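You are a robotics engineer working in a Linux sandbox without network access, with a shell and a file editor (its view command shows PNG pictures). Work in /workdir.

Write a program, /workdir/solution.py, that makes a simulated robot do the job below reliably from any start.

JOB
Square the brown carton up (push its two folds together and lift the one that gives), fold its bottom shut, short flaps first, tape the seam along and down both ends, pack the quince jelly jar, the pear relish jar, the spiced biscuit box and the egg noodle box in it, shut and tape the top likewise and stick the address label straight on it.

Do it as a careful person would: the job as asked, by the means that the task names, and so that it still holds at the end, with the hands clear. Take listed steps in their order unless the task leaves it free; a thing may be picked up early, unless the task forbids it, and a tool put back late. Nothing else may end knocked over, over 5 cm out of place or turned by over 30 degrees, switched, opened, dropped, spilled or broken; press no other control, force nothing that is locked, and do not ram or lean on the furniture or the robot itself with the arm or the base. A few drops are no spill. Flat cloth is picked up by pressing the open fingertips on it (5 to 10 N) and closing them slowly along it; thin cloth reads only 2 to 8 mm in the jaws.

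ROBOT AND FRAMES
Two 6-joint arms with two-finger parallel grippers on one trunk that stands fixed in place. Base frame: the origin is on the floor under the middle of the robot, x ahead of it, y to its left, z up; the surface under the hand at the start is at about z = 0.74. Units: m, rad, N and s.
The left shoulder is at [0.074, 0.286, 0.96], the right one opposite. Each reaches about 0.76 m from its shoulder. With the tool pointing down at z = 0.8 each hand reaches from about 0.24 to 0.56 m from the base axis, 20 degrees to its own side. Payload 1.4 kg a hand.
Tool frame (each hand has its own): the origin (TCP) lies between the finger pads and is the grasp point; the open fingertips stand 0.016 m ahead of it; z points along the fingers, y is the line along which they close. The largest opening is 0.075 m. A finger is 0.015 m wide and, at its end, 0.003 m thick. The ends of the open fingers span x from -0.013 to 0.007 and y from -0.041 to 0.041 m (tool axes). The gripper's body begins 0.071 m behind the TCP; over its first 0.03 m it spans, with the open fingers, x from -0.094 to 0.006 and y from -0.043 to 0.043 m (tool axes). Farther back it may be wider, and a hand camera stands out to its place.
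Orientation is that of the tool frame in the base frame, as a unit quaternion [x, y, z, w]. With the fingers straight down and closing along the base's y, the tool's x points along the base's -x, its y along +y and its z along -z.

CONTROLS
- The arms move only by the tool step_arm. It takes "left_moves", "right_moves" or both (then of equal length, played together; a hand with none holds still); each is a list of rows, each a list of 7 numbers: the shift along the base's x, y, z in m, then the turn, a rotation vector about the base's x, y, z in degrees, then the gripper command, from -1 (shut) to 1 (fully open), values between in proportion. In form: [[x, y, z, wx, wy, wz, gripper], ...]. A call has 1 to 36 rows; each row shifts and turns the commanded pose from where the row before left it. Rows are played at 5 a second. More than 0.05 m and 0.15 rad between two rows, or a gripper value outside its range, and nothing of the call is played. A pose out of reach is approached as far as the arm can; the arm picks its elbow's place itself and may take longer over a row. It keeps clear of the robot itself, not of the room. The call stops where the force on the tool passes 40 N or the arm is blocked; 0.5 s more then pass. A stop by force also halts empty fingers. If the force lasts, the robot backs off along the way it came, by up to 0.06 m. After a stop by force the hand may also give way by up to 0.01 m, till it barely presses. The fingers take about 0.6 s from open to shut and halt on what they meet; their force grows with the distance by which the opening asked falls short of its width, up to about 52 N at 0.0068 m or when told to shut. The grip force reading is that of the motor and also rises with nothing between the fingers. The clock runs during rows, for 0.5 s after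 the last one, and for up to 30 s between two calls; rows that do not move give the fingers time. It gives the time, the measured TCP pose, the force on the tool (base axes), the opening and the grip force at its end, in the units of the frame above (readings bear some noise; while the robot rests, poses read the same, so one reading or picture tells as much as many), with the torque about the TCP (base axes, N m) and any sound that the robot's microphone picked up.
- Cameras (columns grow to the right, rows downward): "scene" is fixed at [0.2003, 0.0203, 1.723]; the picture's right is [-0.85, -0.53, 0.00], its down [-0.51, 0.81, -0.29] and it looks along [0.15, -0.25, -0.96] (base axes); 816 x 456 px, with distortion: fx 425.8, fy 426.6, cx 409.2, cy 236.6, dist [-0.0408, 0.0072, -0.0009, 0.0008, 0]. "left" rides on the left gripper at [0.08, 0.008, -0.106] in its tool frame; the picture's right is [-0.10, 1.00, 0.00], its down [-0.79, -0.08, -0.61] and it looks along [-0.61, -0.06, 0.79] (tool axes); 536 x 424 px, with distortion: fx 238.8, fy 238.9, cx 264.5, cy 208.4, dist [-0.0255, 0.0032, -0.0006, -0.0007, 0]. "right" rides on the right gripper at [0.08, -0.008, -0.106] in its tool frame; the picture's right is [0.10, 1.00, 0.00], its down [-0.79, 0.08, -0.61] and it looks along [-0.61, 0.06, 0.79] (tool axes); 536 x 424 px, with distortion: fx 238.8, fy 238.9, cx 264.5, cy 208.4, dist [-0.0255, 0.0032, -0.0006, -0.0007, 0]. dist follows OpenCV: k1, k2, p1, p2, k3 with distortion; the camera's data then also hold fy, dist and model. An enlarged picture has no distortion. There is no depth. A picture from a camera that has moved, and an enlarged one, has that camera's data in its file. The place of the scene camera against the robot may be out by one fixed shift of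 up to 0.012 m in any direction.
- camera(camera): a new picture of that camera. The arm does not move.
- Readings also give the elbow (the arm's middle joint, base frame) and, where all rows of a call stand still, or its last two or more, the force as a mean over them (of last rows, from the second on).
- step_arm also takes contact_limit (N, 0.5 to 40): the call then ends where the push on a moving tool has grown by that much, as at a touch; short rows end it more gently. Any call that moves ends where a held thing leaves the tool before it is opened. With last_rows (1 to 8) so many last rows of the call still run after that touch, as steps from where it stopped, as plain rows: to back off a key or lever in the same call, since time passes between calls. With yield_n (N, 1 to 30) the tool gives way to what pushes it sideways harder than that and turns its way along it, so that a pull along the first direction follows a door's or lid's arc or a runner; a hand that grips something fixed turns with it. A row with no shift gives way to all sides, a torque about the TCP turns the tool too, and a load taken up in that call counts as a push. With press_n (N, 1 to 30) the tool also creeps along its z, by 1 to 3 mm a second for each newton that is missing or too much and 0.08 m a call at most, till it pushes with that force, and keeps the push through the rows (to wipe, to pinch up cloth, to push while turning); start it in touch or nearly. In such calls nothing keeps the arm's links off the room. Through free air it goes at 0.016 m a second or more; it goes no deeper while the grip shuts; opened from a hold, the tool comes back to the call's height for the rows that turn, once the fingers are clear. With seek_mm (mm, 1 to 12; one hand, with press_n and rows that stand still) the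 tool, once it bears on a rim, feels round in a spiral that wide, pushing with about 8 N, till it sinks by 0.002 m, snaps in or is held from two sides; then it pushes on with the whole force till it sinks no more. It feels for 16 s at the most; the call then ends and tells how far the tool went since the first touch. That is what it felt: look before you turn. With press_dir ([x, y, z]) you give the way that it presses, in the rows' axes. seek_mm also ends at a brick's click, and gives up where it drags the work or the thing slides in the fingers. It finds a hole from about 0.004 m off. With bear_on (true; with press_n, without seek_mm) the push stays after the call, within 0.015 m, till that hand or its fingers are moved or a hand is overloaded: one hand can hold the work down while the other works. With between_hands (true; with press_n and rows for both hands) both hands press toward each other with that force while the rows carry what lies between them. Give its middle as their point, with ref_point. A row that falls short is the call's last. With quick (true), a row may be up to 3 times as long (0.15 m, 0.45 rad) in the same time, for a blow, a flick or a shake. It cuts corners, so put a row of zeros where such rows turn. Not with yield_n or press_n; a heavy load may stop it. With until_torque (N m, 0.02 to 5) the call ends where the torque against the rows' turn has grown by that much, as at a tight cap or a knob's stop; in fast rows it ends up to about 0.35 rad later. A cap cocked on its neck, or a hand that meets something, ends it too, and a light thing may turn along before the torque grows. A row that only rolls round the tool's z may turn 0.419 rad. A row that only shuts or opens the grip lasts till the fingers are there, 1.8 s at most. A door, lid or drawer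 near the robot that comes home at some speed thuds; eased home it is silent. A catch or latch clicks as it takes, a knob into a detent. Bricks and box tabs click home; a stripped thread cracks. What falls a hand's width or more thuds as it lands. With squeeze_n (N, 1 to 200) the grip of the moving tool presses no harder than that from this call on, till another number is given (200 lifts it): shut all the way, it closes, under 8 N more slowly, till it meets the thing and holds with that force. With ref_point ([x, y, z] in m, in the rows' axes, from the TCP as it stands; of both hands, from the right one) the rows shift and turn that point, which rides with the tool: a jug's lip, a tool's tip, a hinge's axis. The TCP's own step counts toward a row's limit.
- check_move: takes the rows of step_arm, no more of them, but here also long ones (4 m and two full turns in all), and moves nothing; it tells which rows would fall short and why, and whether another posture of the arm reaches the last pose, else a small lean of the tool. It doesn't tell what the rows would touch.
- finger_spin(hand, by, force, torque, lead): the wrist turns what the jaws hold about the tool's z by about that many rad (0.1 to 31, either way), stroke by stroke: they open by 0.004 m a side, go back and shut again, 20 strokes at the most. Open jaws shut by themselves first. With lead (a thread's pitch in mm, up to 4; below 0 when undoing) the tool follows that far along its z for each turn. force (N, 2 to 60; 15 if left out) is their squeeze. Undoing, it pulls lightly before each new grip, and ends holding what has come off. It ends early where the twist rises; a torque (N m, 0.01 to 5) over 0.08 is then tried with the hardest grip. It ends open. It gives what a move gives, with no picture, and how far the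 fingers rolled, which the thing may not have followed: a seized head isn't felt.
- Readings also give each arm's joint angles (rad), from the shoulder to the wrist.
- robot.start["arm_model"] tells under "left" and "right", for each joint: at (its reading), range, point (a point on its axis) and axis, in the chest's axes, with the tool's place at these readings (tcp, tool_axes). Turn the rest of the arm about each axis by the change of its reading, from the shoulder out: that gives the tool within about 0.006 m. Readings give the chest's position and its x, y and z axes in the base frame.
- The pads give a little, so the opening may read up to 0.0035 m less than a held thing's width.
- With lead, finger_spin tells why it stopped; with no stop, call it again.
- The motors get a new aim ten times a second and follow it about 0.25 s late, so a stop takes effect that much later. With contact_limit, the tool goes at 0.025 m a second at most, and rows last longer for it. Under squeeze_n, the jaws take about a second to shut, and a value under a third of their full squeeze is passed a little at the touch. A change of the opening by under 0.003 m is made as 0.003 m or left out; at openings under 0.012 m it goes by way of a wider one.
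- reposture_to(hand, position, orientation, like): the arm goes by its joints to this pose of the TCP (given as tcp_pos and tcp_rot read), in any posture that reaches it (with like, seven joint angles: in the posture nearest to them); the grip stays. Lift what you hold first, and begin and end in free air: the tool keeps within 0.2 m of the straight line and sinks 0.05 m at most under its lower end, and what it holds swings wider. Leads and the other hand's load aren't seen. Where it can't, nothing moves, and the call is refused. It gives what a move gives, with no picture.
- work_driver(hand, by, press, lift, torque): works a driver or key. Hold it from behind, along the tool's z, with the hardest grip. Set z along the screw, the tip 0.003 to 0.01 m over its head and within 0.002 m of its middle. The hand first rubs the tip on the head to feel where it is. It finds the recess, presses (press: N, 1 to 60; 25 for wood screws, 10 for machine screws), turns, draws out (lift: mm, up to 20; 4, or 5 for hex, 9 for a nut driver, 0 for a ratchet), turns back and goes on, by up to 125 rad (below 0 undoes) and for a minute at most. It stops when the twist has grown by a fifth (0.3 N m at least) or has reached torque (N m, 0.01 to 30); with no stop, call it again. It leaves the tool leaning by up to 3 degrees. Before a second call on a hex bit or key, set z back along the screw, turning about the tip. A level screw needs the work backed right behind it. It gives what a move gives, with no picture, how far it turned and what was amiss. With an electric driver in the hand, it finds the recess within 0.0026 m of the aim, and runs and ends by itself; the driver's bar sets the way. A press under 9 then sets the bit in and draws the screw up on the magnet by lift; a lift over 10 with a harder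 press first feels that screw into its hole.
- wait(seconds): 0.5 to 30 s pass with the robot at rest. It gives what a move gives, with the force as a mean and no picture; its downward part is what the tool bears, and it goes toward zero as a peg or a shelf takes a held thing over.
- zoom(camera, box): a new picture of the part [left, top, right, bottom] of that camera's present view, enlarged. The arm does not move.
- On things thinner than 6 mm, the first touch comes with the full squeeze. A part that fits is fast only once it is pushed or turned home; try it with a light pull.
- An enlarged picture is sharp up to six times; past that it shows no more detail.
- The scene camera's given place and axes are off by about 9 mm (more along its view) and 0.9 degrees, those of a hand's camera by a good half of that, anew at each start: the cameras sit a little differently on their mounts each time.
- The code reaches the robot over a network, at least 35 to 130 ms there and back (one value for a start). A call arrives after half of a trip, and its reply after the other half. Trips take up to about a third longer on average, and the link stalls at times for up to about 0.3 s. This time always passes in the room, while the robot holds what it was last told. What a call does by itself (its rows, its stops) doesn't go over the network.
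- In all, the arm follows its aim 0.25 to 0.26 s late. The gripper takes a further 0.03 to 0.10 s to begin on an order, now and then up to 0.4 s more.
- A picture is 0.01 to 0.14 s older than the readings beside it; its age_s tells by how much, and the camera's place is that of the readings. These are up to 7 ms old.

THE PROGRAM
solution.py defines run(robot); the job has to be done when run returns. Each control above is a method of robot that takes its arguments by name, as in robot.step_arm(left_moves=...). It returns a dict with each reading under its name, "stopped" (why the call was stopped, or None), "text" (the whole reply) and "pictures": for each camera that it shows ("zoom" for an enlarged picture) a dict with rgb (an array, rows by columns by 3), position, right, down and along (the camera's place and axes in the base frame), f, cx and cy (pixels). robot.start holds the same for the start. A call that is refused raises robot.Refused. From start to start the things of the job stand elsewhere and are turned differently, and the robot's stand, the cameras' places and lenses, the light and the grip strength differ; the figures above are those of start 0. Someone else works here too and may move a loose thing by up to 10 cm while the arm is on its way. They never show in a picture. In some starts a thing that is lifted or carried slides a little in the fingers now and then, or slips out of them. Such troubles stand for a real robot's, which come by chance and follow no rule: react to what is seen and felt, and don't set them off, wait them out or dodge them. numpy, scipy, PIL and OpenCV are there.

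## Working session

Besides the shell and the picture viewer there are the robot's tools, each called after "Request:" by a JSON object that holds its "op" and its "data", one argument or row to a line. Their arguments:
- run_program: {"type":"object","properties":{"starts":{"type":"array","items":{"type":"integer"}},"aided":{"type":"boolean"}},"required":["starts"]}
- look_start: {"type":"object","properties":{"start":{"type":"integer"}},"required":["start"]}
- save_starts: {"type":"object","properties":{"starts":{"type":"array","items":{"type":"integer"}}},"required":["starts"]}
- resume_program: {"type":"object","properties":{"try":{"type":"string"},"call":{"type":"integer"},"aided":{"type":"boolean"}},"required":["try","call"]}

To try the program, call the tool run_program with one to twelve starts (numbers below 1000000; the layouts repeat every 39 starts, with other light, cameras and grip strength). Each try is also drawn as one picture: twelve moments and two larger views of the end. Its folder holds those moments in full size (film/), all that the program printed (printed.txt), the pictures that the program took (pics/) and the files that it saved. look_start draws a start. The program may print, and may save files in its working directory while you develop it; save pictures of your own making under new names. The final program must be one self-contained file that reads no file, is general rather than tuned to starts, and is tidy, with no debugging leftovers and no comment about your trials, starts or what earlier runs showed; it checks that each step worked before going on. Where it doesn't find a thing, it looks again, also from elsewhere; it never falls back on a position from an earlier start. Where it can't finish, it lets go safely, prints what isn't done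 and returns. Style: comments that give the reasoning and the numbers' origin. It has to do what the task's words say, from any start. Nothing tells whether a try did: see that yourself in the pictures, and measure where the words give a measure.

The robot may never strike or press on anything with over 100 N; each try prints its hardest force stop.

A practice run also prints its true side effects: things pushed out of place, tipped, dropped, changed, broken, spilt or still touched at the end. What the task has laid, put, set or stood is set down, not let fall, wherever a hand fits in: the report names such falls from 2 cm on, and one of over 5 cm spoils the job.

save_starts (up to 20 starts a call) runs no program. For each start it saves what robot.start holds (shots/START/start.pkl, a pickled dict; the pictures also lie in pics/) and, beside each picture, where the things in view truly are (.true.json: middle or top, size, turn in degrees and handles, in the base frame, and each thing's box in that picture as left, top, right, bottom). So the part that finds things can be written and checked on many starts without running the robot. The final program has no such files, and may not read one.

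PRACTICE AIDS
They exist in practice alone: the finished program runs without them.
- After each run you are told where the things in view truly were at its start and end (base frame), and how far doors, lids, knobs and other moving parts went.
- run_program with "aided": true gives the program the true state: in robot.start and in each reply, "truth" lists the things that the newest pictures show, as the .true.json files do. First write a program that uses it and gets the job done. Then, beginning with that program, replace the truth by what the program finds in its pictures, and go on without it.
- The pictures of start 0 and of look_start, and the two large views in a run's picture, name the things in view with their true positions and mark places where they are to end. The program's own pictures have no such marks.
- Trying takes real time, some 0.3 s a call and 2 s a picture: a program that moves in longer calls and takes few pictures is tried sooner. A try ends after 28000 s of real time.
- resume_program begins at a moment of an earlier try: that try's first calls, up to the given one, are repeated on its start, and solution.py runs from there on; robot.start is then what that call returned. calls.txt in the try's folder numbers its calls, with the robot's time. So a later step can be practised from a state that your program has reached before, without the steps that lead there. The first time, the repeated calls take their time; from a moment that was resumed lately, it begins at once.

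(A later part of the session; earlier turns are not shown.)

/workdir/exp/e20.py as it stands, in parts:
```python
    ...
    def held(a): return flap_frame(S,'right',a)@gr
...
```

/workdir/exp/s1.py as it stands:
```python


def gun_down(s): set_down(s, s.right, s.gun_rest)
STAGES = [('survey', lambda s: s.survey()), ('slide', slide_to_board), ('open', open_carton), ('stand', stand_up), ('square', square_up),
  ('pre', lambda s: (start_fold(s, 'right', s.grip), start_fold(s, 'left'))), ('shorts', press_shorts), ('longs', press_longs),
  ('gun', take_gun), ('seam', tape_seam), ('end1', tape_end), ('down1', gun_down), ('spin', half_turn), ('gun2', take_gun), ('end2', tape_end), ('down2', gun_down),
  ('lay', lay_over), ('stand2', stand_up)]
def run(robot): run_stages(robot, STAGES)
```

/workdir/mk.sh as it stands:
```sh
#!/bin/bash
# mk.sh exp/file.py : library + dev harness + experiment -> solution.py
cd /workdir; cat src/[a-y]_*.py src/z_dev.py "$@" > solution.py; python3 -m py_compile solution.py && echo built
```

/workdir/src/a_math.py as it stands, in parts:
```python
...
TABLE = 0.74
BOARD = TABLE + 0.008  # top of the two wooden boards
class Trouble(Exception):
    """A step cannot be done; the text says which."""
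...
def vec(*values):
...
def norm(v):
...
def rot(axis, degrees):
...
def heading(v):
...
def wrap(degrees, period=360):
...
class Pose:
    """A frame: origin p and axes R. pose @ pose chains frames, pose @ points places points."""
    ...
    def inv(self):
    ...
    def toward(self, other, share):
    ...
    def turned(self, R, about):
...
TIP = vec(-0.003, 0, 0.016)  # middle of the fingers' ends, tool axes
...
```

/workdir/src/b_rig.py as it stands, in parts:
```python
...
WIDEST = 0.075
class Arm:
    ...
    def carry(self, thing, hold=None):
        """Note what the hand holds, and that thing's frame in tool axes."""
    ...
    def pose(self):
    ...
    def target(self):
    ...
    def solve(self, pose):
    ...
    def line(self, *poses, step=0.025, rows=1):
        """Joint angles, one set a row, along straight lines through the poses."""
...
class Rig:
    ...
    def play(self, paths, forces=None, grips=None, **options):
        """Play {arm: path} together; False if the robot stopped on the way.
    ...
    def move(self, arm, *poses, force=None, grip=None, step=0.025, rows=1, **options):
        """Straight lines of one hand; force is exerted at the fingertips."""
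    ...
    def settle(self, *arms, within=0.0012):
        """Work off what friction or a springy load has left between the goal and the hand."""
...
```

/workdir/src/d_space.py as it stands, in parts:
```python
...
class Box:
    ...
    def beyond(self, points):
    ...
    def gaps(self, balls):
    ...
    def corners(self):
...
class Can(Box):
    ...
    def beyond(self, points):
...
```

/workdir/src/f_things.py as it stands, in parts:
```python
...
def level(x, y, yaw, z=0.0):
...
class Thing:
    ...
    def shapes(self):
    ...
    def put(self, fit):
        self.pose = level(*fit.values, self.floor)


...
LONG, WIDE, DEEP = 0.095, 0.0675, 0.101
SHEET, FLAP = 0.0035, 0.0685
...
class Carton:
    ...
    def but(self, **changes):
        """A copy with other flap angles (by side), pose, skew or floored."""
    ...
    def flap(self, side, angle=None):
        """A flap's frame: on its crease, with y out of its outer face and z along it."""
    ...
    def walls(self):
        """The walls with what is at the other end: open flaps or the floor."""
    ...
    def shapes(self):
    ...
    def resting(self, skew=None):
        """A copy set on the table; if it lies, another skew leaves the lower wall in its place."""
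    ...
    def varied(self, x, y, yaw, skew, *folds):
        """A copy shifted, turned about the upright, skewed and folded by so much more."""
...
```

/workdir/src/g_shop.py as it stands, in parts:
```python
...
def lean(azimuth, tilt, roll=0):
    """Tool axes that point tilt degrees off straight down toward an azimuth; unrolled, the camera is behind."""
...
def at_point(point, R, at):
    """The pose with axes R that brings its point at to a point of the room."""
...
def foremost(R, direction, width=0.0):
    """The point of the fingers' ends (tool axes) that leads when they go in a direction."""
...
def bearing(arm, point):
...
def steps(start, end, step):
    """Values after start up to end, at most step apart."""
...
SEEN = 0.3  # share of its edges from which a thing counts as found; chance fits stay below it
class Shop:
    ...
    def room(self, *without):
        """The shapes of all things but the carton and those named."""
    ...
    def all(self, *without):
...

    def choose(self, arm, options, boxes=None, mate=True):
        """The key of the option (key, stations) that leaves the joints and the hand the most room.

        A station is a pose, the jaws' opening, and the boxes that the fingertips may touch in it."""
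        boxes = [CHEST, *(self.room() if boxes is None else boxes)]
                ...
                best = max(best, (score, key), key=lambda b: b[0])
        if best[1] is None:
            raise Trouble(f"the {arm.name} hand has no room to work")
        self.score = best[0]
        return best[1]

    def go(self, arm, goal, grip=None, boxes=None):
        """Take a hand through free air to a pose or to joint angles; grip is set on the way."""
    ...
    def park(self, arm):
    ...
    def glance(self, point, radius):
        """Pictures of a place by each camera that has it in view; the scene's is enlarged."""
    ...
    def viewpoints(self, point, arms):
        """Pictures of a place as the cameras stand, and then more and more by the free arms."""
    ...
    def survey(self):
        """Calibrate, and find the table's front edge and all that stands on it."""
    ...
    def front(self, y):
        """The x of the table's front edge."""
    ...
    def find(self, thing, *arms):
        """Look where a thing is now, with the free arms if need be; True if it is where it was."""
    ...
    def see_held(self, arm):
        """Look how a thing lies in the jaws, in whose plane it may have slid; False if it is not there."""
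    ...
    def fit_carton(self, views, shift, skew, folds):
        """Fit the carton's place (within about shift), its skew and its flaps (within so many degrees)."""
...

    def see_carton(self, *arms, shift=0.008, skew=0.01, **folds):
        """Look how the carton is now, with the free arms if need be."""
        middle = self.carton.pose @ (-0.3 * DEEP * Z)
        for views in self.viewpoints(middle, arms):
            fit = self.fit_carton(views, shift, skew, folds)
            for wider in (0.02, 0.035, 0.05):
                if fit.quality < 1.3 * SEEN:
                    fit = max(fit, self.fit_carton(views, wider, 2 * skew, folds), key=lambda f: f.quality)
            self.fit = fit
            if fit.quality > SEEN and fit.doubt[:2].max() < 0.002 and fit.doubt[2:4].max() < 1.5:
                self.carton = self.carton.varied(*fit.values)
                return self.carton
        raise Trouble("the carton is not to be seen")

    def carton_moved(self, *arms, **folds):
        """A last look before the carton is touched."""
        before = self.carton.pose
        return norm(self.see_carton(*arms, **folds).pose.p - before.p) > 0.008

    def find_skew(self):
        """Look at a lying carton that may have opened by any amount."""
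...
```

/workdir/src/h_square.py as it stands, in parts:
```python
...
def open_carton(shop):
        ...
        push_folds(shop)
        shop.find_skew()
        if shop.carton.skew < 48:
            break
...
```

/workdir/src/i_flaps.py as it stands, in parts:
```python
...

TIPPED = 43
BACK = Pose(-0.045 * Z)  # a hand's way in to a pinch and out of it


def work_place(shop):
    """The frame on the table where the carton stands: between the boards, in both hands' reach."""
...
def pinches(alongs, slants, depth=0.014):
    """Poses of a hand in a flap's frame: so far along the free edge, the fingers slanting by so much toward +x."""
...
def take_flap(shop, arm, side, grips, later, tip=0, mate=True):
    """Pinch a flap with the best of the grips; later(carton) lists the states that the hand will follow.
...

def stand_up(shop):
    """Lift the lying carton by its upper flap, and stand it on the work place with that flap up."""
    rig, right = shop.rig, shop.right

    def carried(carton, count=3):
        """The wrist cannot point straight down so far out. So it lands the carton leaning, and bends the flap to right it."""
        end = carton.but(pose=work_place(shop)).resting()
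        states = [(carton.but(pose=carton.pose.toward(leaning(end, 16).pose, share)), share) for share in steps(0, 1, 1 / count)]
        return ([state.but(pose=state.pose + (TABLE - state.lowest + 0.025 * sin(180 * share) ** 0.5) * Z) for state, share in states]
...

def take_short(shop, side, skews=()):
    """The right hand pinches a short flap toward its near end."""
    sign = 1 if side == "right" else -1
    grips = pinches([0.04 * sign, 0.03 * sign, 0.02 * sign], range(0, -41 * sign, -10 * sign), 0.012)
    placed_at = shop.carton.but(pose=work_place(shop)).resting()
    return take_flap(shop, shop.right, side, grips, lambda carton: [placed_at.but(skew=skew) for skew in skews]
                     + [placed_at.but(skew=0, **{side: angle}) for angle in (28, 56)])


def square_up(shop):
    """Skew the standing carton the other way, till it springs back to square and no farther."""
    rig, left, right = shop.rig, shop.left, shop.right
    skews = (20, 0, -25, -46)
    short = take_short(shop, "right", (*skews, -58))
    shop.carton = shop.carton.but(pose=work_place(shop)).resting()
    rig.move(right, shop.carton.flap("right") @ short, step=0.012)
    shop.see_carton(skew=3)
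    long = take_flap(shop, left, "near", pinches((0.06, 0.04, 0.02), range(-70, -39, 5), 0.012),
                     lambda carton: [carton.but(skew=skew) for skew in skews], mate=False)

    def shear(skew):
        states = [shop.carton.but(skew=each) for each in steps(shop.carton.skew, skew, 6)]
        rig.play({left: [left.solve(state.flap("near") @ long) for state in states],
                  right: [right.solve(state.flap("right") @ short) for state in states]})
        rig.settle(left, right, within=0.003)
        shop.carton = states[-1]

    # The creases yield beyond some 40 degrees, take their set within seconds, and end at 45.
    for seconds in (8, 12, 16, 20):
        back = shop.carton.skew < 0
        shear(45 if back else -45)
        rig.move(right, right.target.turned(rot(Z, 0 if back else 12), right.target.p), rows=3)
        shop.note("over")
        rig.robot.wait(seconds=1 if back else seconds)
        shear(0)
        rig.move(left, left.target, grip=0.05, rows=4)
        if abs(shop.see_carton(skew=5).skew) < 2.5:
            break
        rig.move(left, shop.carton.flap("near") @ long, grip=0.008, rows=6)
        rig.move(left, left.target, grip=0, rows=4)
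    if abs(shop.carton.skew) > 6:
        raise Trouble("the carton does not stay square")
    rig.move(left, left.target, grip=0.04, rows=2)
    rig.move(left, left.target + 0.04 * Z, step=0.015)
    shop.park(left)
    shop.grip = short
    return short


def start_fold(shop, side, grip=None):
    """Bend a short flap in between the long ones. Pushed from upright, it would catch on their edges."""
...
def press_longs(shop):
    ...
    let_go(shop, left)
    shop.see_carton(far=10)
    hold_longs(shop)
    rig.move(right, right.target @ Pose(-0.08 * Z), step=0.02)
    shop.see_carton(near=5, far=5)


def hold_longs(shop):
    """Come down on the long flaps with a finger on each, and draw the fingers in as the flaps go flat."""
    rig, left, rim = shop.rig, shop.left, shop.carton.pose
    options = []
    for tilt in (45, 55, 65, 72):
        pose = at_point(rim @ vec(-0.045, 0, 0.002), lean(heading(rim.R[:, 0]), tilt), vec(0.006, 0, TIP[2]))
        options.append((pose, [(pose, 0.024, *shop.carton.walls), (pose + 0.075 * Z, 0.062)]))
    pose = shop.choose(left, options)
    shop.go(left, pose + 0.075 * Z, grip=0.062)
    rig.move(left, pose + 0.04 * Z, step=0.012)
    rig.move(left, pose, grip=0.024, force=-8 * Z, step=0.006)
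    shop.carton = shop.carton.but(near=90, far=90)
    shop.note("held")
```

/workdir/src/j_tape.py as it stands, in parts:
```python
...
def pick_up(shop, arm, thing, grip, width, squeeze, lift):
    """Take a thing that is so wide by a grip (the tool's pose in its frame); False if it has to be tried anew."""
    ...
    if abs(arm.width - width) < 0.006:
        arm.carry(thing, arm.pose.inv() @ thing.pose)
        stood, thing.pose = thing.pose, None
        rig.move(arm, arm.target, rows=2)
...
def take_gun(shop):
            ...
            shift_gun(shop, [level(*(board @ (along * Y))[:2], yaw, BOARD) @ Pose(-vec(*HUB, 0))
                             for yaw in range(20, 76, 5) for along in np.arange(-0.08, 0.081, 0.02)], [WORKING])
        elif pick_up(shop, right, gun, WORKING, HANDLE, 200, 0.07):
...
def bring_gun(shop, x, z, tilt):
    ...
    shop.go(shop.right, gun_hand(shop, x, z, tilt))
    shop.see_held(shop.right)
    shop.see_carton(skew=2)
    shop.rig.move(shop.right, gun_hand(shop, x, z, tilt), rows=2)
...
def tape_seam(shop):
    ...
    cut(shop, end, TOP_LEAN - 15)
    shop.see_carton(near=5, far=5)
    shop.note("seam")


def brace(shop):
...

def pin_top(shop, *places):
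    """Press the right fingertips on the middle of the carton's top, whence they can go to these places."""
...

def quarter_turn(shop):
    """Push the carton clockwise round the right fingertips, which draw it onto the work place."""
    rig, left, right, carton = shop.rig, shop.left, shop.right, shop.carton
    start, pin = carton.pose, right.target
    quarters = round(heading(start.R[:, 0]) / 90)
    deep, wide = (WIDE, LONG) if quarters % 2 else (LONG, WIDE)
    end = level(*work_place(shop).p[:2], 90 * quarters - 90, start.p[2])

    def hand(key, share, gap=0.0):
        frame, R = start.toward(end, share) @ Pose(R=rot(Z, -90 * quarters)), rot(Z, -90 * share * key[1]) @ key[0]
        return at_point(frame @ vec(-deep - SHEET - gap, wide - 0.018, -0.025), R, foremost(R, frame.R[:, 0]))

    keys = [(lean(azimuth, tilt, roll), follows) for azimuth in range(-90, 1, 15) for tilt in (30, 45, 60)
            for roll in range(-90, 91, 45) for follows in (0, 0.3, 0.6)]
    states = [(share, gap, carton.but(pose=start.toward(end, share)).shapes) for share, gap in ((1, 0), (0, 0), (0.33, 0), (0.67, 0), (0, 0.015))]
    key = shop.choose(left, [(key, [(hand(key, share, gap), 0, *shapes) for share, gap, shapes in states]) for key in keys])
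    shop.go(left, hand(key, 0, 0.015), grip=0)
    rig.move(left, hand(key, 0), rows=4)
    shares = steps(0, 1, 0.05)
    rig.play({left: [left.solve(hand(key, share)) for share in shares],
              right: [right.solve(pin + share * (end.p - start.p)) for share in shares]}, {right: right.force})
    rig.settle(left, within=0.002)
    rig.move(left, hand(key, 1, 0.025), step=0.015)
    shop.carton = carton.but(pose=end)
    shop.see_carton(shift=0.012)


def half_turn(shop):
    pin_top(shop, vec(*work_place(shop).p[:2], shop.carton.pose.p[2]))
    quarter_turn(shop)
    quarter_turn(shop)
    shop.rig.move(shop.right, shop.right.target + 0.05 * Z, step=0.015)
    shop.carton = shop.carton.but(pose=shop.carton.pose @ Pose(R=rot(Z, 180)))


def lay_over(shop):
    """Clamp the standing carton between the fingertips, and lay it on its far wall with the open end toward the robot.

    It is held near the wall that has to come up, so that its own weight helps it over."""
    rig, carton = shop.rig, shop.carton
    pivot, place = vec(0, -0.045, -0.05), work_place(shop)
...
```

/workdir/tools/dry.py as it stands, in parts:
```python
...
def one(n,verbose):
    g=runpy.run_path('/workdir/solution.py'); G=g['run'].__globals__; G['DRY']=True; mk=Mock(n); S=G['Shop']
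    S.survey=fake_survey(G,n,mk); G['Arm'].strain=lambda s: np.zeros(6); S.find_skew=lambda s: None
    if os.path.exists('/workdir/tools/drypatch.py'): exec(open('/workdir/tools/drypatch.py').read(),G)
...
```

View /workdir/view/m.png

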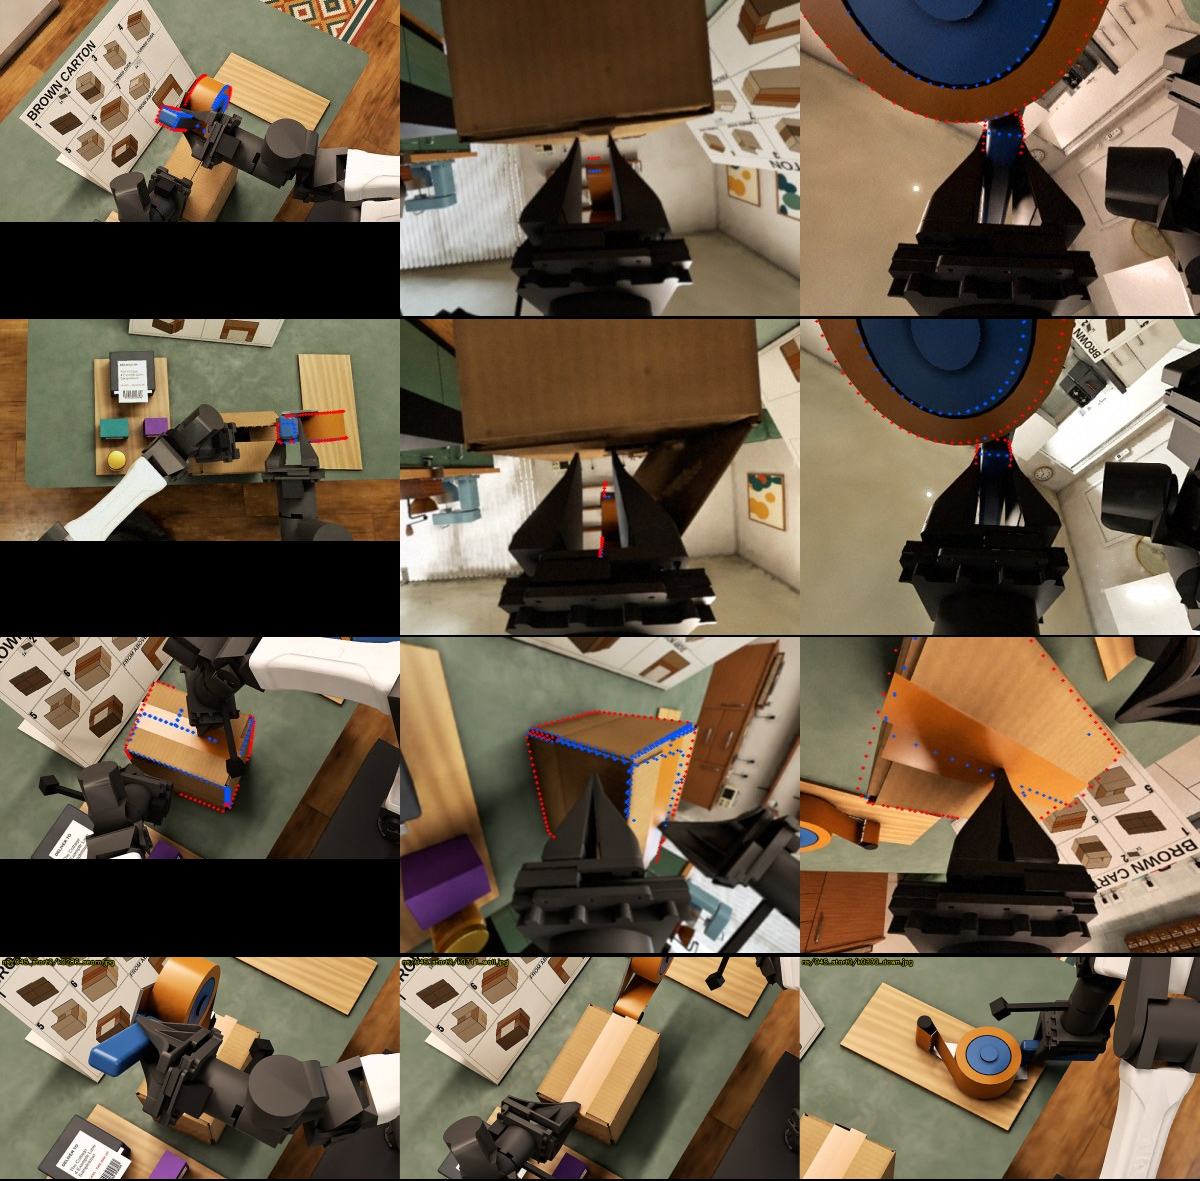

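```bash
cd /workdir && cat > tools/ed.py <<'E'
def sub(f,a,b,n=1):
    f='/workdir/src/'+f if '/' not in f else f
    s=open(f).read(); assert s.count(a)>=1,(f,a); assert n!=1 or s.count(a)==1,('many',f,a); open(f,'w').write(s.replace(a,b))
def cut(f,a,b,new):
    f='/workdir/src/'+f if '/' not in f else f
    s=open(f).read(); i=s.index(a); j=s.index(b,i+1) if b else len(s); open(f,'w').write(s[:i]+new+s[j:])
E
python3 - <<'E'
exec(open('/workdir/tools/ed.py').read())
sub('j_tape.py','''        arm.carry(thing, arm.pose.inv() @ thing.pose)
''','''        # The jaws centre it and turn it square to them; the hand's other errors stay.
        arm.carry(thing, grip.inv() + (arm.pose.inv() @ (thing.pose @ grip.p)) * (1, 0, 1))
''')
sub('j_tape.py','np.arange(-0.08, 0.081, 0.02)','(-0.06, -0.03, 0, 0.03, 0.06)')
cut('j_tape.py','def pin_top','def lay_over','''def quarter_turn(shop):
    """Turn the standing carton clockwise about its middle, with a fingertip of each hand on opposite walls."""
    rig = shop.rig

    def hand(arm, key, share, gap=0.0):
        frame, R = start.toward(end, share) @ Pose(R=rot(Z, -90 * quarters)), rot(Z, -90 * share * key[1]) @ key[0]
        point = frame @ vec(arm.side * (deep + SHEET + gap), arm.side * (0.018 - wide), -0.016)
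        return at_point(point, R, foremost(R, -arm.side * frame.R[:, 0]))

    for _ in range(4):
        start, keys = shop.carton.pose, {}
        quarters = round(heading(start.R[:, 0]) / 90)
        deep, wide = (WIDE, LONG) if quarters % 2 else (LONG, WIDE)
        end = level(*work_place(shop).p[:2], 90 * quarters - 90, start.p[2])
        states = [(share, gap, shop.carton.but(pose=start.toward(end, share)).shapes)
                  for share, gap in ((0, 0), (1, 0), (0.33, 0), (0.67, 0), (0, 0.015))]
        for arm, tilts in ((shop.left, (30, 45, 60)), (shop.right, (2, 8, 15, 25))):
            options = [(lean(arm.side * azimuth, tilt, roll), follows) for azimuth in range(0, 121, 30) for tilt in tilts
                       for roll in range(-180, 180, 30) for follows in (0, 0.5, 1)]
            keys[arm] = shop.choose(arm, [(key, [(hand(arm, key, share, gap), 0, *shapes) for share, gap, shapes in states])
                                          for key in options], mate=False)
        for arm in rig.arms:
            shop.go(arm, hand(arm, keys[arm], 0, 0.015), grip=0)
        if not shop.carton_moved():
            break
    rig.settle(*rig.arms)
    rig.play({arm: arm.line(hand(arm, keys[arm], 0), rows=4) + [arm.solve(hand(arm, keys[arm], share)) for share in steps(0, 1, 0.05)]
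              for arm in rig.arms})
    rig.settle(*rig.arms, within=0.002)
    rig.play({arm: arm.line(hand(arm, keys[arm], 1, 0.015), hand(arm, keys[arm], 1, 0.02) + 0.05 * Z, step=0.015) for arm in rig.arms})
    shop.carton = shop.carton.but(pose=end)
    shop.see_carton(shift=0.012)


def half_turn(shop):
    quarter_turn(shop)
    quarter_turn(shop)
    shop.carton = shop.carton.but(pose=shop.carton.pose @ Pose(R=rot(Z, 180)))


''')
sub('j_tape.py','''    shop.see_held(shop.right)
    shop.see_carton(skew=2)''','''    shop.see_held(shop.right)
    shop.see_carton()''')
sub('j_tape.py','''    shop.see_carton(near=5, far=5)
    shop.note("seam")''','''    shop.note("seam")
    if not longs_shut(shop):
        raise Trouble("the tape does not hold the flaps")''')
cut('g_shop.py','    def see_carton','    def carton_moved','''    def see_carton(self, *arms, shift=0.008, skew=0.01, **folds):
        """Look how the carton is now, with the free arms if need be."""
        for views in self.viewpoints(self.carton.pose @ (-0.3 * DEEP * Z), arms):
            fit = self.fit_carton(views, shift, skew, folds)
            for wider in (0.02, 0.035, 0.05):
                if fit.quality < 1.3 * SEEN:
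                    other = self.fit_carton(views, wider, 2 * skew, folds)
                    fit = other if other.quality > fit.quality + 0.04 else fit
            if fit.quality > 1.3 * SEEN and fit.doubt[:2].max() < 0.002 and fit.doubt[2:4].max() < 1.5:
                break
        self.fit = fit
        if fit.quality < SEEN:
            raise Trouble("the carton is not to be seen")
        self.carton = self.carton.varied(*fit.values)
        return self.carton

''')
cut('g_shop.py','    def find_skew',None,'''    def tell_apart(self, guesses, skew=0.01, **folds):
        """Take the carton to be like the guess that fits the pictures best, and return its number."""
        views, fits = self.glance(self.carton.pose @ (-0.3 * DEEP * Z), 0.22), []
        for self.carton in guesses:
            fits.append(self.fit_carton(views, 0.008, skew, folds))
        best = int(np.argmax([fit.quality for fit in fits]))
        log('APART', [round(fit.quality, 2) for fit in fits])
        self.carton = guesses[best].varied(*fits[best].values)
        return best
''')
sub('h_square.py','''        shop.find_skew()
''','''        shop.tell_apart([shop.carton.resting(skew) for skew in (25, 40, 55, 70, 85)], skew=6)
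        shop.see_carton(shop.right, skew=3)
''')
cut('i_flaps.py','''    long = take_flap(shop, left, "near"''','def start_fold','''
    def shear(skew):
        states = [shop.carton.but(skew=each) for each in steps(shop.carton.skew, skew, 6)]
        rig.play({left: [left.solve(state.flap("near") @ long) for state in states],
                  right: [right.solve(state.flap("right") @ short) for state in states]})
        rig.settle(left, right, within=0.003)
        shop.carton = states[-1]

    # The creases yield beyond some 40 degrees, take their set within seconds, and end at 45.
    for seconds in (8, 12, 16, 20):
        long = take_flap(shop, left, "near", pinches((0.06, 0.04, 0.02), range(-70, -39, 5), 0.012),
                         lambda carton: [carton.but(skew=skew) for skew in skews], mate=False)
        back = shop.carton.skew < 0
        shear(45 if back else -45)
        rig.move(right, right.target.turned(rot(Z, 0 if back else 12), right.target.p), rows=3)
        shop.note("over")
        rig.robot.wait(seconds=1 if back else seconds)
        shear(0)
        rig.move(left, left.target, grip=0.04, rows=4)
        rig.move(left, left.target + 0.04 * Z, step=0.015)
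        shop.park(left)
        if abs(shop.see_carton(left, skew=5).skew) < 3:
            break
    if abs(shop.carton.skew) > 6:
        raise Trouble("the carton does not stay square")
    shop.grip = short
    return short


''')
cut('i_flaps.py','''    shop.see_carton(far=10)
    hold_longs''',None,'''    shop.see_carton(far=10)
    hold_longs(shop)
    rig.move(right, right.target @ Pose(-0.08 * Z), step=0.02)
    for _ in range(3):
        if longs_shut(shop):
            return
        rig.move(left, left.target + 0.07 * Z, grip=0.04, step=0.012)
        shop.carton = shop.carton.but(near=SPRUNG, far=SPRUNG)
        shop.see_carton(right, near=8, far=8)
        hold_longs(shop)
    raise Trouble("the long flaps do not stay under the left hand")


def longs_shut(shop):
    shut = shop.carton.but(left=90, right=90, near=90, far=90)
    return shop.tell_apart([shut, shut.but(near=SPRUNG), shut.but(far=SPRUNG), shut.but(near=SPRUNG, far=SPRUNG)]) == 0


def hold_longs(shop):
    """Come down on the long flaps with a finger on each, and follow them till they are flat."""
    rig, left, carton = shop.rig, shop.left, shop.carton

    def hand(R, share):
        near, far = (carton.flap(side, share * 90 + (1 - share) * carton.folds[side]) @ vec(0, SHEET / 2, 0.048) for side in ("near", "far"))
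        point = vec(*(near + far)[:2] / 2, max(near[2], far[2])) - 0.045 * carton.pose.R[:, 0]
        return at_point(point, R, vec(0.006, 0, TIP[2])), min(WIDEST, norm((far - near)[:2]) - 0.004)

    R = shop.choose(left, [(R, [(*hand(R, 1), *carton.walls), (hand(R, 0)[0] + 0.035 * Z, WIDEST)])
                           for R in (lean(heading(carton.pose.R[:, 0]), tilt) for tilt in (45, 55, 65, 72))])
    shop.go(left, hand(R, 0)[0] + 0.035 * Z, grip=hand(R, 0)[1] + 0.004 * (carton.folds["near"] > 80))
    rig.settle(left)
    rig.move(left, hand(R, 0)[0], step=0.01)
    rig.move(left, *(hand(R, share)[0] for share in steps(0, 1, 0.12)), grip=hand(R, 1)[1], force=-8 * Z)
    shop.carton = carton.but(near=90, far=90)
    shop.note("held")
''')
sub('i_flaps.py','TIPPED = 43\n','TIPPED = 43\nSPRUNG = 40  # where a long flap rests that was folded flat and let go\n')
sub('/workdir/tools/dry.py','S.find_skew=lambda s: None','S.tell_apart=lambda s,*a,**k: 0')
E
./mk.sh exp/s1.py && export OMP_NUM_THREADS=1 && time python3 tools/dry.py 0 2 16 31;  python3 tools/dry.py -v 16 | grep quarter
```

```text
built
ok 4 of 4 time 511
<take_flap:1615 take_short:1679> median 0.09 worst -0.34(31) 0.09(0) 0.09(2) 0.09(16) 0.09(31)
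<take_flap:1615 square_up:1701> median 1.02 worst 0.37(16) 1.0(2) 1.04(0) 1.16(31)
<press_shorts:1763 run_stages:2296> median 0.65 worst 0.65(0) 0.65(2) 0.65(16) 0.65(31)
choose l 1.17 #196/540 az=-30 tilt=60 x=[-0.1  0.6 -0.8] 0.1s  <quarter_turn:2060>
choose r 1.01 #56/720 az=0 tilt=8 x=[-1.   0.  -0.1] 0.4s  <quarter_turn:2060>
choose l 1.15 #157/540 az=-30 tilt=45 x=[ 0.1  0.9 -0.4] 0.1s  <quarter_turn:2060>
choose r 1.02 #203/720 az=30 tilt=8 x=[-0.5 -0.9 -0.1] 0.3s  <quarter_turn:2060>
real	0m34.066s
user	1m2.318s
sys	0m0.232s
```

```bash
cd /workdir && python3 - <<'E'
exec(open('/workdir/tools/ed.py').read())
sub('g_shop.py','''    def choose(self, arm, options, boxes=None, mate=True):
        """The key of the option (key, stations) that leaves the joints and the hand the most room.

        A station is a pose, the jaws' opening, and the boxes that the fingertips may touch in it."""''','''    def rank(self, arm, options, boxes=None, mate=True):
        """The score and key of the option (key, stations) that leaves the joints and the hand the most room.

        A station is a pose, the jaws' opening, and the boxes that the fingertips may touch in it.
        The score is 1 or more where there is room enough, and below 0 where the hand would brush something."""''')
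sub('g_shop.py','''        if best[1] is None:
            raise Trouble(f"the {arm.name} hand has no room to work")
        self.score = best[0]
        return best[1]
''','''        return best

    def choose(self, arm, options, boxes=None, mate=True):
        self.score, key = self.rank(arm, options, boxes, mate)
        if key is None:
            raise Trouble(f"the {arm.name} hand has no room to work")
        return key
''')
sub('f_things.py','''        self.pose = level(*fit.values, self.floor)
''','''        """Of the turns that look alike, it keeps the one nearest to what it had."""
        x, y, yaw = fit.values
        before = yaw if self.pose is None else self.place[2]
        self.pose = level(x, y, before + wrap(yaw - before, self.period) if self.period else 0, self.floor)
''')
sub('i_flaps.py','''def stand_up(shop):
    """Lift the lying carton by its upper flap, and stand it on the work place with that flap up."""''','''def stand_up(shop, place):
    """Lift the lying carton by its upper flap, and stand it on a place with that flap up."""''')
sub('i_flaps.py','''        end = carton.but(pose=work_place(shop)).resting()
        states = [(carton''','''        end = carton.but(pose=place).resting()
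        states = [(carton''')
cut('i_flaps.py','def take_short','def square_up','''def take_short(shop, side, skews=()):
    """The right hand pinches a short flap toward its near end."""
    sign = 1 if side == "right" else -1
    grips = pinches([0.04 * sign, 0.03 * sign, 0.02 * sign], range(0, -41 * sign, -10 * sign), 0.012)
    placed_at = shop.carton.but(pose=work_place(shop)).resting() if skews else shop.carton
    return take_flap(shop, shop.right, side, grips, lambda carton: [placed_at.but(skew=skew) for skew in skews]
                     + [placed_at.but(skew=0, **{side: angle}) for angle in (28, 56)])


def draw_to_work(shop, skews):
    """Draw the standing carton onto the work place by its right flap; returns the grip, which is kept."""
    right, grip = shop.right, take_short(shop, "right", skews)
    for _ in range(3):
        start, end = shop.carton, shop.carton.but(pose=work_place(shop)).resting()
        lag = start.flap("right").inv() @ right.target
        shop.rig.move(right, *(start.but(pose=start.pose.toward(end.pose, share)).flap("right") @ lag for share in steps(0, 1, 0.15)), step=0.012)
        shop.carton = end
        off = end.pose.inv() @ shop.see_carton(skew=0.01 if end.floored else 3, right=3).pose
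        if norm(off.p) < 0.012 and abs(heading(off.R[:, 0])) < 4:
            break
    return grip


''')
sub('i_flaps.py','''    short = take_short(shop, "right", (*skews, -58))
    shop.carton = shop.carton.but(pose=work_place(shop)).resting()
    rig.move(right, shop.carton.flap("right") @ short, step=0.012)
    shop.see_carton(skew=3)
''','''    short = draw_to_work(shop, (*skews, -58))
''')
E
cat > src/k_pack.py <<'E'


# ---------------------------------------------------------------- packing
# The hand fits between the flaps only with its jaws closing along the carton's length, near the
# middle, and with the fingers' straight edges toward a long wall. So the goods go in two rows of
# two, each against a long wall, and the carton stands endwise to the right arm, whose wrist can
# then face either wall.

class Slot:
    """How a good is packed: its size along the carton and across it, its height, its place
    (x and the side of y) and how far toward the wall from its middle it is held."""

    def __init__(self, size, x, side, yaws, squeeze, toward=0.0):
        self.width, self.squeeze = size[0], squeeze
        # The fingertips reach 16 to 20 mm down it; any deeper and the hand's camera would meet the flaps.
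        self.grips = [Pose(rot(Z, yaw) @ vec(-toward, 0, max(size[2] - 0.004, 0.056)), lean(yaw, 0)) for yaw in yaws]
        self.frame = Pose((x, side * (WIDE - size[1] / 2 - 0.001), 0.006 - DEEP), rot(Z, -90 * side))
        self.tool = self.frame @ Pose((-toward, 0, self.grips[0].p[2]), lean(0, 0))


# Light boxes are spoilt by a hard grip.
SLOTS = [Slot((0.048, 0.075, 0.056), -0.037, 1, (0, 180), 10, 0.01), Slot((0.06, 0.044, 0.066), -0.033, -1, (90, 270), 10),
         *(Slot((0.05, 0.055, 0.068), 0.037, side, range(0, 360, 20), 20) for side in (1, -1))]


def pack_place(shop):
    work = work_place(shop).p
    place = vec(max(0.39, shop.front(work[1]) + 0.095), max(work[1] - 0.06, min(work[1], -0.25)), TABLE)
    return level(*place[:2], bearing(shop.right, place) + 180, TABLE)


def free_spot(shop, good):
    """A place on the table or the parts board, clear of all else, that both hands reach well."""
    spots = np.array([[x, y, BOARD + 0.03, 0.0] for x in np.arange(0.26, 0.5, 0.01) for y in np.arange(-0.2, 0.14, 0.01)])
    on_board = shop.board.shapes[0].beyond(shop.board.pose.inv() @ spots[:, :3])[:, :2].max(1)
    margins = [0.43 - np.linalg.norm(spots[:, :2] - (0.06, -0.3), axis=1), 0.56 - np.linalg.norm(spots[:, :2] - (0.06, 0.3), axis=1),
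               np.abs(on_board) - 0.03, spots[:, 0] - shop.front(0) - 0.04]
    margins += [shape.gaps(spots) - 0.06 for shape in shop.all(good, shop.board, shop.gun_board)]
    best = np.min(margins, 0).argmax()
    return vec(*spots[best, :2], BOARD if on_board[best] < 0 else TABLE)


def reach_stations(pose, width):
    return [(pose, min(WIDEST, width + 0.026)), (pose @ Pose(-0.055 * Z), WIDEST), (pose + 0.06 * Z, width)]


def relay(shop, good, slot):
    """Bring a good nearer with a leaning hand, as the right one has to point straight down to pack it."""
    spot, size, plans = free_spot(shop, good), 2 * good.parts[0].half, []
    height = max(shape.corners()[:, 2].max() for shape in good.parts)
    for arm in shop.rig.arms:
        options = []
        for yaw in range(0, 360, 90 if good.period else 15):
            width = size[0] if yaw % 180 else size[1]
            for tilt in (0, 15, 30, 40, 50, -15, -30) if width < 0.065 else ():
                for askew in (0, -8, 8) if good.period else (0,):
                    grip = Pose((0, 0, height - 0.014), lean(yaw, tilt) @ rot(X, askew))
                    for turned in range(-60, 61, 30):
                        place = level(*spot[:2], good.place[2] + turned, spot[2])
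                        options.append(((arm, grip, width, place), reach_stations(good.pose @ grip, width) + reach_stations(place @ grip, width), askew))
        for exact in (True, False):
            score, key = shop.rank(arm, [option[:2] for option in options if exact == (option[2] == 0)], shop.all(good), False)
            plans.append((min(score, 1) - 0.7 * (not exact) - 0.01 * len(plans), key))
    score, key = max(plans, key=lambda plan: plan[0])
    SCORES.append(('relay', score)); log('relay', good.name, round(score, 2), spot, key and (key[0].name, key[1].R[:, 2].round(2)))
    if key is None:
        raise Trouble(f"{good.name} is out of reach")
    arm, grip, width, place = key
    shop.park(shop.right if arm is shop.left else shop.left)
    if pick_up(shop, arm, good, grip, width, slot.squeeze, 0.06):
        set_down(shop, arm, place)
    shop.park(shop.left)


def put_in(shop, slot, grip):
    """Lower the held good into the carton clear of the flaps, take it to its wall, and set it down there."""
    rig, right, good = shop.rig, shop.right, shop.right.load

    def hand(height, off_wall=0.0, tilt=0.0):
        rim = shop.carton.pose
        pose = rim @ slot.tool @ grip.inv() @ right.hold.inv() + height * Z + off_wall * (rim.R @ slot.frame.R[:, 0])
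        return pose.turned(rot(rim.R[:, 1], tilt), pose.p - 0.03 * Z)

    # High up, the wrist cannot point straight down.
    tilt = shop.choose(right, [(tilt, [(hand(0.18, 0.02, tilt), 0)]) for tilt in (0, 8, 16)])
    shop.go(right, hand(0.18, 0.02, tilt))
    shop.see_held(right)
    shop.see_carton(near=2, far=2)
    rig.move(right, hand(0.18, 0.02, tilt), hand(0.09, 0.015), step=0.015)
    rig.settle(right)
    rig.move(right, hand(0.075), hand(0.01), hand(0), step=0.008)
    rig.settle(right)
    shop.note("in")
    right.carry(None)
    rig.move(right, right.target - 0.002 * Z, rows=3)
    right.grip = right.width
    rig.move(right, right.target, grip=right.width + 0.009, rows=5)
    shop.note("left")
    rig.move(right, right.target + 0.07 * Z, right.target + 0.135 * Z, step=0.015)


def pack(shop, good, slot):
    right = shop.right
    shop.find(good, shop.left)
    for _ in range(6):
        score, grip = shop.rank(right, [(grip, reach_stations(good.pose @ grip, slot.width)) for grip in slot.grips], shop.all(good), False)
        log('direct', good.name, round(score, 2))
        if score < 0.4:
            relay(shop, good, slot)
        elif pick_up(shop, right, good, grip, slot.width, slot.squeeze, 0.06):
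            put_in(shop, slot, grip)
            return
    raise Trouble(f"{good.name} is not packed")
E
cat > exp/s1.py <<'E'


def gun_down(s): set_down(s, s.right, s.gun_rest)
def packer(k): return lambda s: pack(s, s.goods[k], SLOTS[k])
STAGES = [('survey', lambda s: s.survey()), ('slide', slide_to_board), ('open', open_carton), ('stand', lambda s: stand_up(s, work_place(s))), ('square', square_up),
  ('pre', lambda s: (start_fold(s, 'right', s.grip), start_fold(s, 'left'))), ('shorts', press_shorts), ('longs', press_longs),
  ('gun', take_gun), ('seam', tape_seam), ('end1', tape_end), ('down1', gun_down), ('spin', half_turn), ('gun2', take_gun), ('end2', tape_end), ('down2', gun_down),
  ('lay', lay_over), ('stand2', lambda s: stand_up(s, pack_place(s))), *((f'pack{k}', packer(k)) for k in range(4)),
  ('pre2', lambda s: (start_fold(s, 'right', draw_to_work(s, [0])), start_fold(s, 'left'))), ('shorts2', press_shorts), ('longs2', press_longs),
  ('gun3', take_gun), ('seam2', tape_seam), ('end3', tape_end), ('down3', gun_down), ('spin2', half_turn), ('gun4', take_gun), ('end4', tape_end), ('down4', gun_down),
  ('return', return_gun)]
def run(robot): run_stages(robot, STAGES)
E
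./mk.sh exp/s1.py && export OMP_NUM_THREADS=1 && time python3 tools/dry.py -v 0 | awk '/lay_over/{on=1} on' | cut -c1-170 | grep -v '^NOTE\|^ROLL'
```

```text
built
choose l 1.04 #28/54 az=-49 tilt=69 x=[-0.5 -0.  -0.9] 0.0s  <lay_over:2124>
choose r 1.13 #50/54 az=36 tilt=78 x=[-0.6  0.8  0.1] 0.0s  <lay_over:2124>
choose r 1.23 #9/18 az=0 tilt=47 x=[ 0. -1.  0.] 0.0s  <take_flap:1622>
direct the biscuit box -0.6
relay the biscuit box 1.0 [ 0.32 -0.12  0.74] ('left', array([ 0.64,  0.  , -0.77]))
direct the biscuit box -0.39
relay the biscuit box 1.0 [ 0.32 -0.12  0.74] ('left', array([ 0.64,  0.  , -0.77]))
direct the biscuit box -0.39
relay the biscuit box 1.0 [ 0.32 -0.12  0.74] ('left', array([ 0.64,  0.  , -0.77]))
direct the biscuit box -0.39
relay the biscuit box 1.0 [ 0.32 -0.12  0.74] ('left', array([ 0.64,  0.  , -0.77]))
direct the biscuit box -0.39
relay the biscuit box 1.0 [ 0.32 -0.12  0.74] ('left', array([ 0.64,  0.  , -0.77]))
direct the biscuit box -0.39
relay the biscuit box 1.0 [ 0.32 -0.12  0.74] ('left', array([ 0.64,  0.  , -0.77]))
FAIL [0] biscuit box is not packed <lambda>:2437 pack:2262
ok 0 of 1 time 709
<take_flap:1622 take_short:1686> median 0.56 worst 0.09(0) 1.02(0)
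<press_shorts:1781 run_stages:2427> median 0.65 worst 0.65(0)
real	0m23.059s
user	0m22.213s
sys	0m0.145s
```

```bash
cd /workdir; ls; wc -l src/*.py exp/*.py; cat exp/s1.py
```

```text
__pycache__
exp
mk.sh
pics
runs
shots
solution.py
src
start0
tools
view
   171 src/a_math.py
   261 src/b_rig.py
   187 src/c_calib.py
   179 src/d_space.py
   164 src/dev0.py
    58 src/dev1.py
   213 src/e_sight.py
   188 src/f_things.py
   240 src/g_shop.py
   140 src/h_square.py
   282 src/i_flaps.py
   288 src/j_tape.py
   113 src/k_pack.py
   171 src/z_dev.py
    39 exp/car0.py
    37 exp/e1.py
    21 exp/e10.py
    34 exp/e11.py
    34 exp/e12.py
    26 exp/e13.py
    30 exp/e14.py
    21 exp/e15.py
    24 exp/e16.py
    10 exp/e17.py
    30 exp/e18.py
    40 exp/e19.py
    35 exp/e2.py
    23 exp/e20.py
    14 exp/e21.py
    13 exp/e22.py
    16 exp/e23.py
    14 exp/e24.py
    30 exp/e25.py
    25 exp/e26.py
     6 exp/e27.py
    21 exp/e3.py
    29 exp/e4.py
    24 exp/e5.py
    29 exp/e6.py
    26 exp/e7.py
    31 exp/e8.py
     8 exp/e9.py
    69 exp/flap0.py
   127 exp/flap1.py
    26 exp/gun0.py
    18 exp/p1.py
    12 exp/s1.py
    56 exp/tape0.py
    37 exp/turn0.py
  3690 total


def gun_down(s): set_down(s, s.right, s.gun_rest)
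def packer(k): return lambda s: pack(s, s.goods[k], SLOTS[k])
STAGES = [('survey', lambda s: s.survey()), ('slide', slide_to_board), ('open', open_carton), ('stand', lambda s: stand_up(s, work_place(s))), ('square', square_up),
  ('pre', lambda s: (start_fold(s, 'right', s.grip), start_fold(s, 'left'))), ('shorts', press_shorts), ('longs', press_longs),
  ('gun', take_gun), ('seam', tape_seam), ('end1', tape_end), ('down1', gun_down), ('spin', half_turn), ('gun2', take_gun), ('end2', tape_end), ('down2', gun_down),
  ('lay', lay_over), ('stand2', lambda s: stand_up(s, pack_place(s))), *((f'pack{k}', packer(k)) for k in range(4)),
  ('pre2', lambda s: (start_fold(s, 'right', draw_to_work(s, [0])), start_fold(s, 'left'))), ('shorts2', press_shorts), ('longs2', press_longs),
  ('gun3', take_gun), ('seam2', tape_seam), ('end3', tape_end), ('down3', gun_down), ('spin2', half_turn), ('gun4', take_gun), ('end4', tape_end), ('down4', gun_down),
  ('return', return_gun)]
def run(robot): run_stages(robot, STAGES)
```

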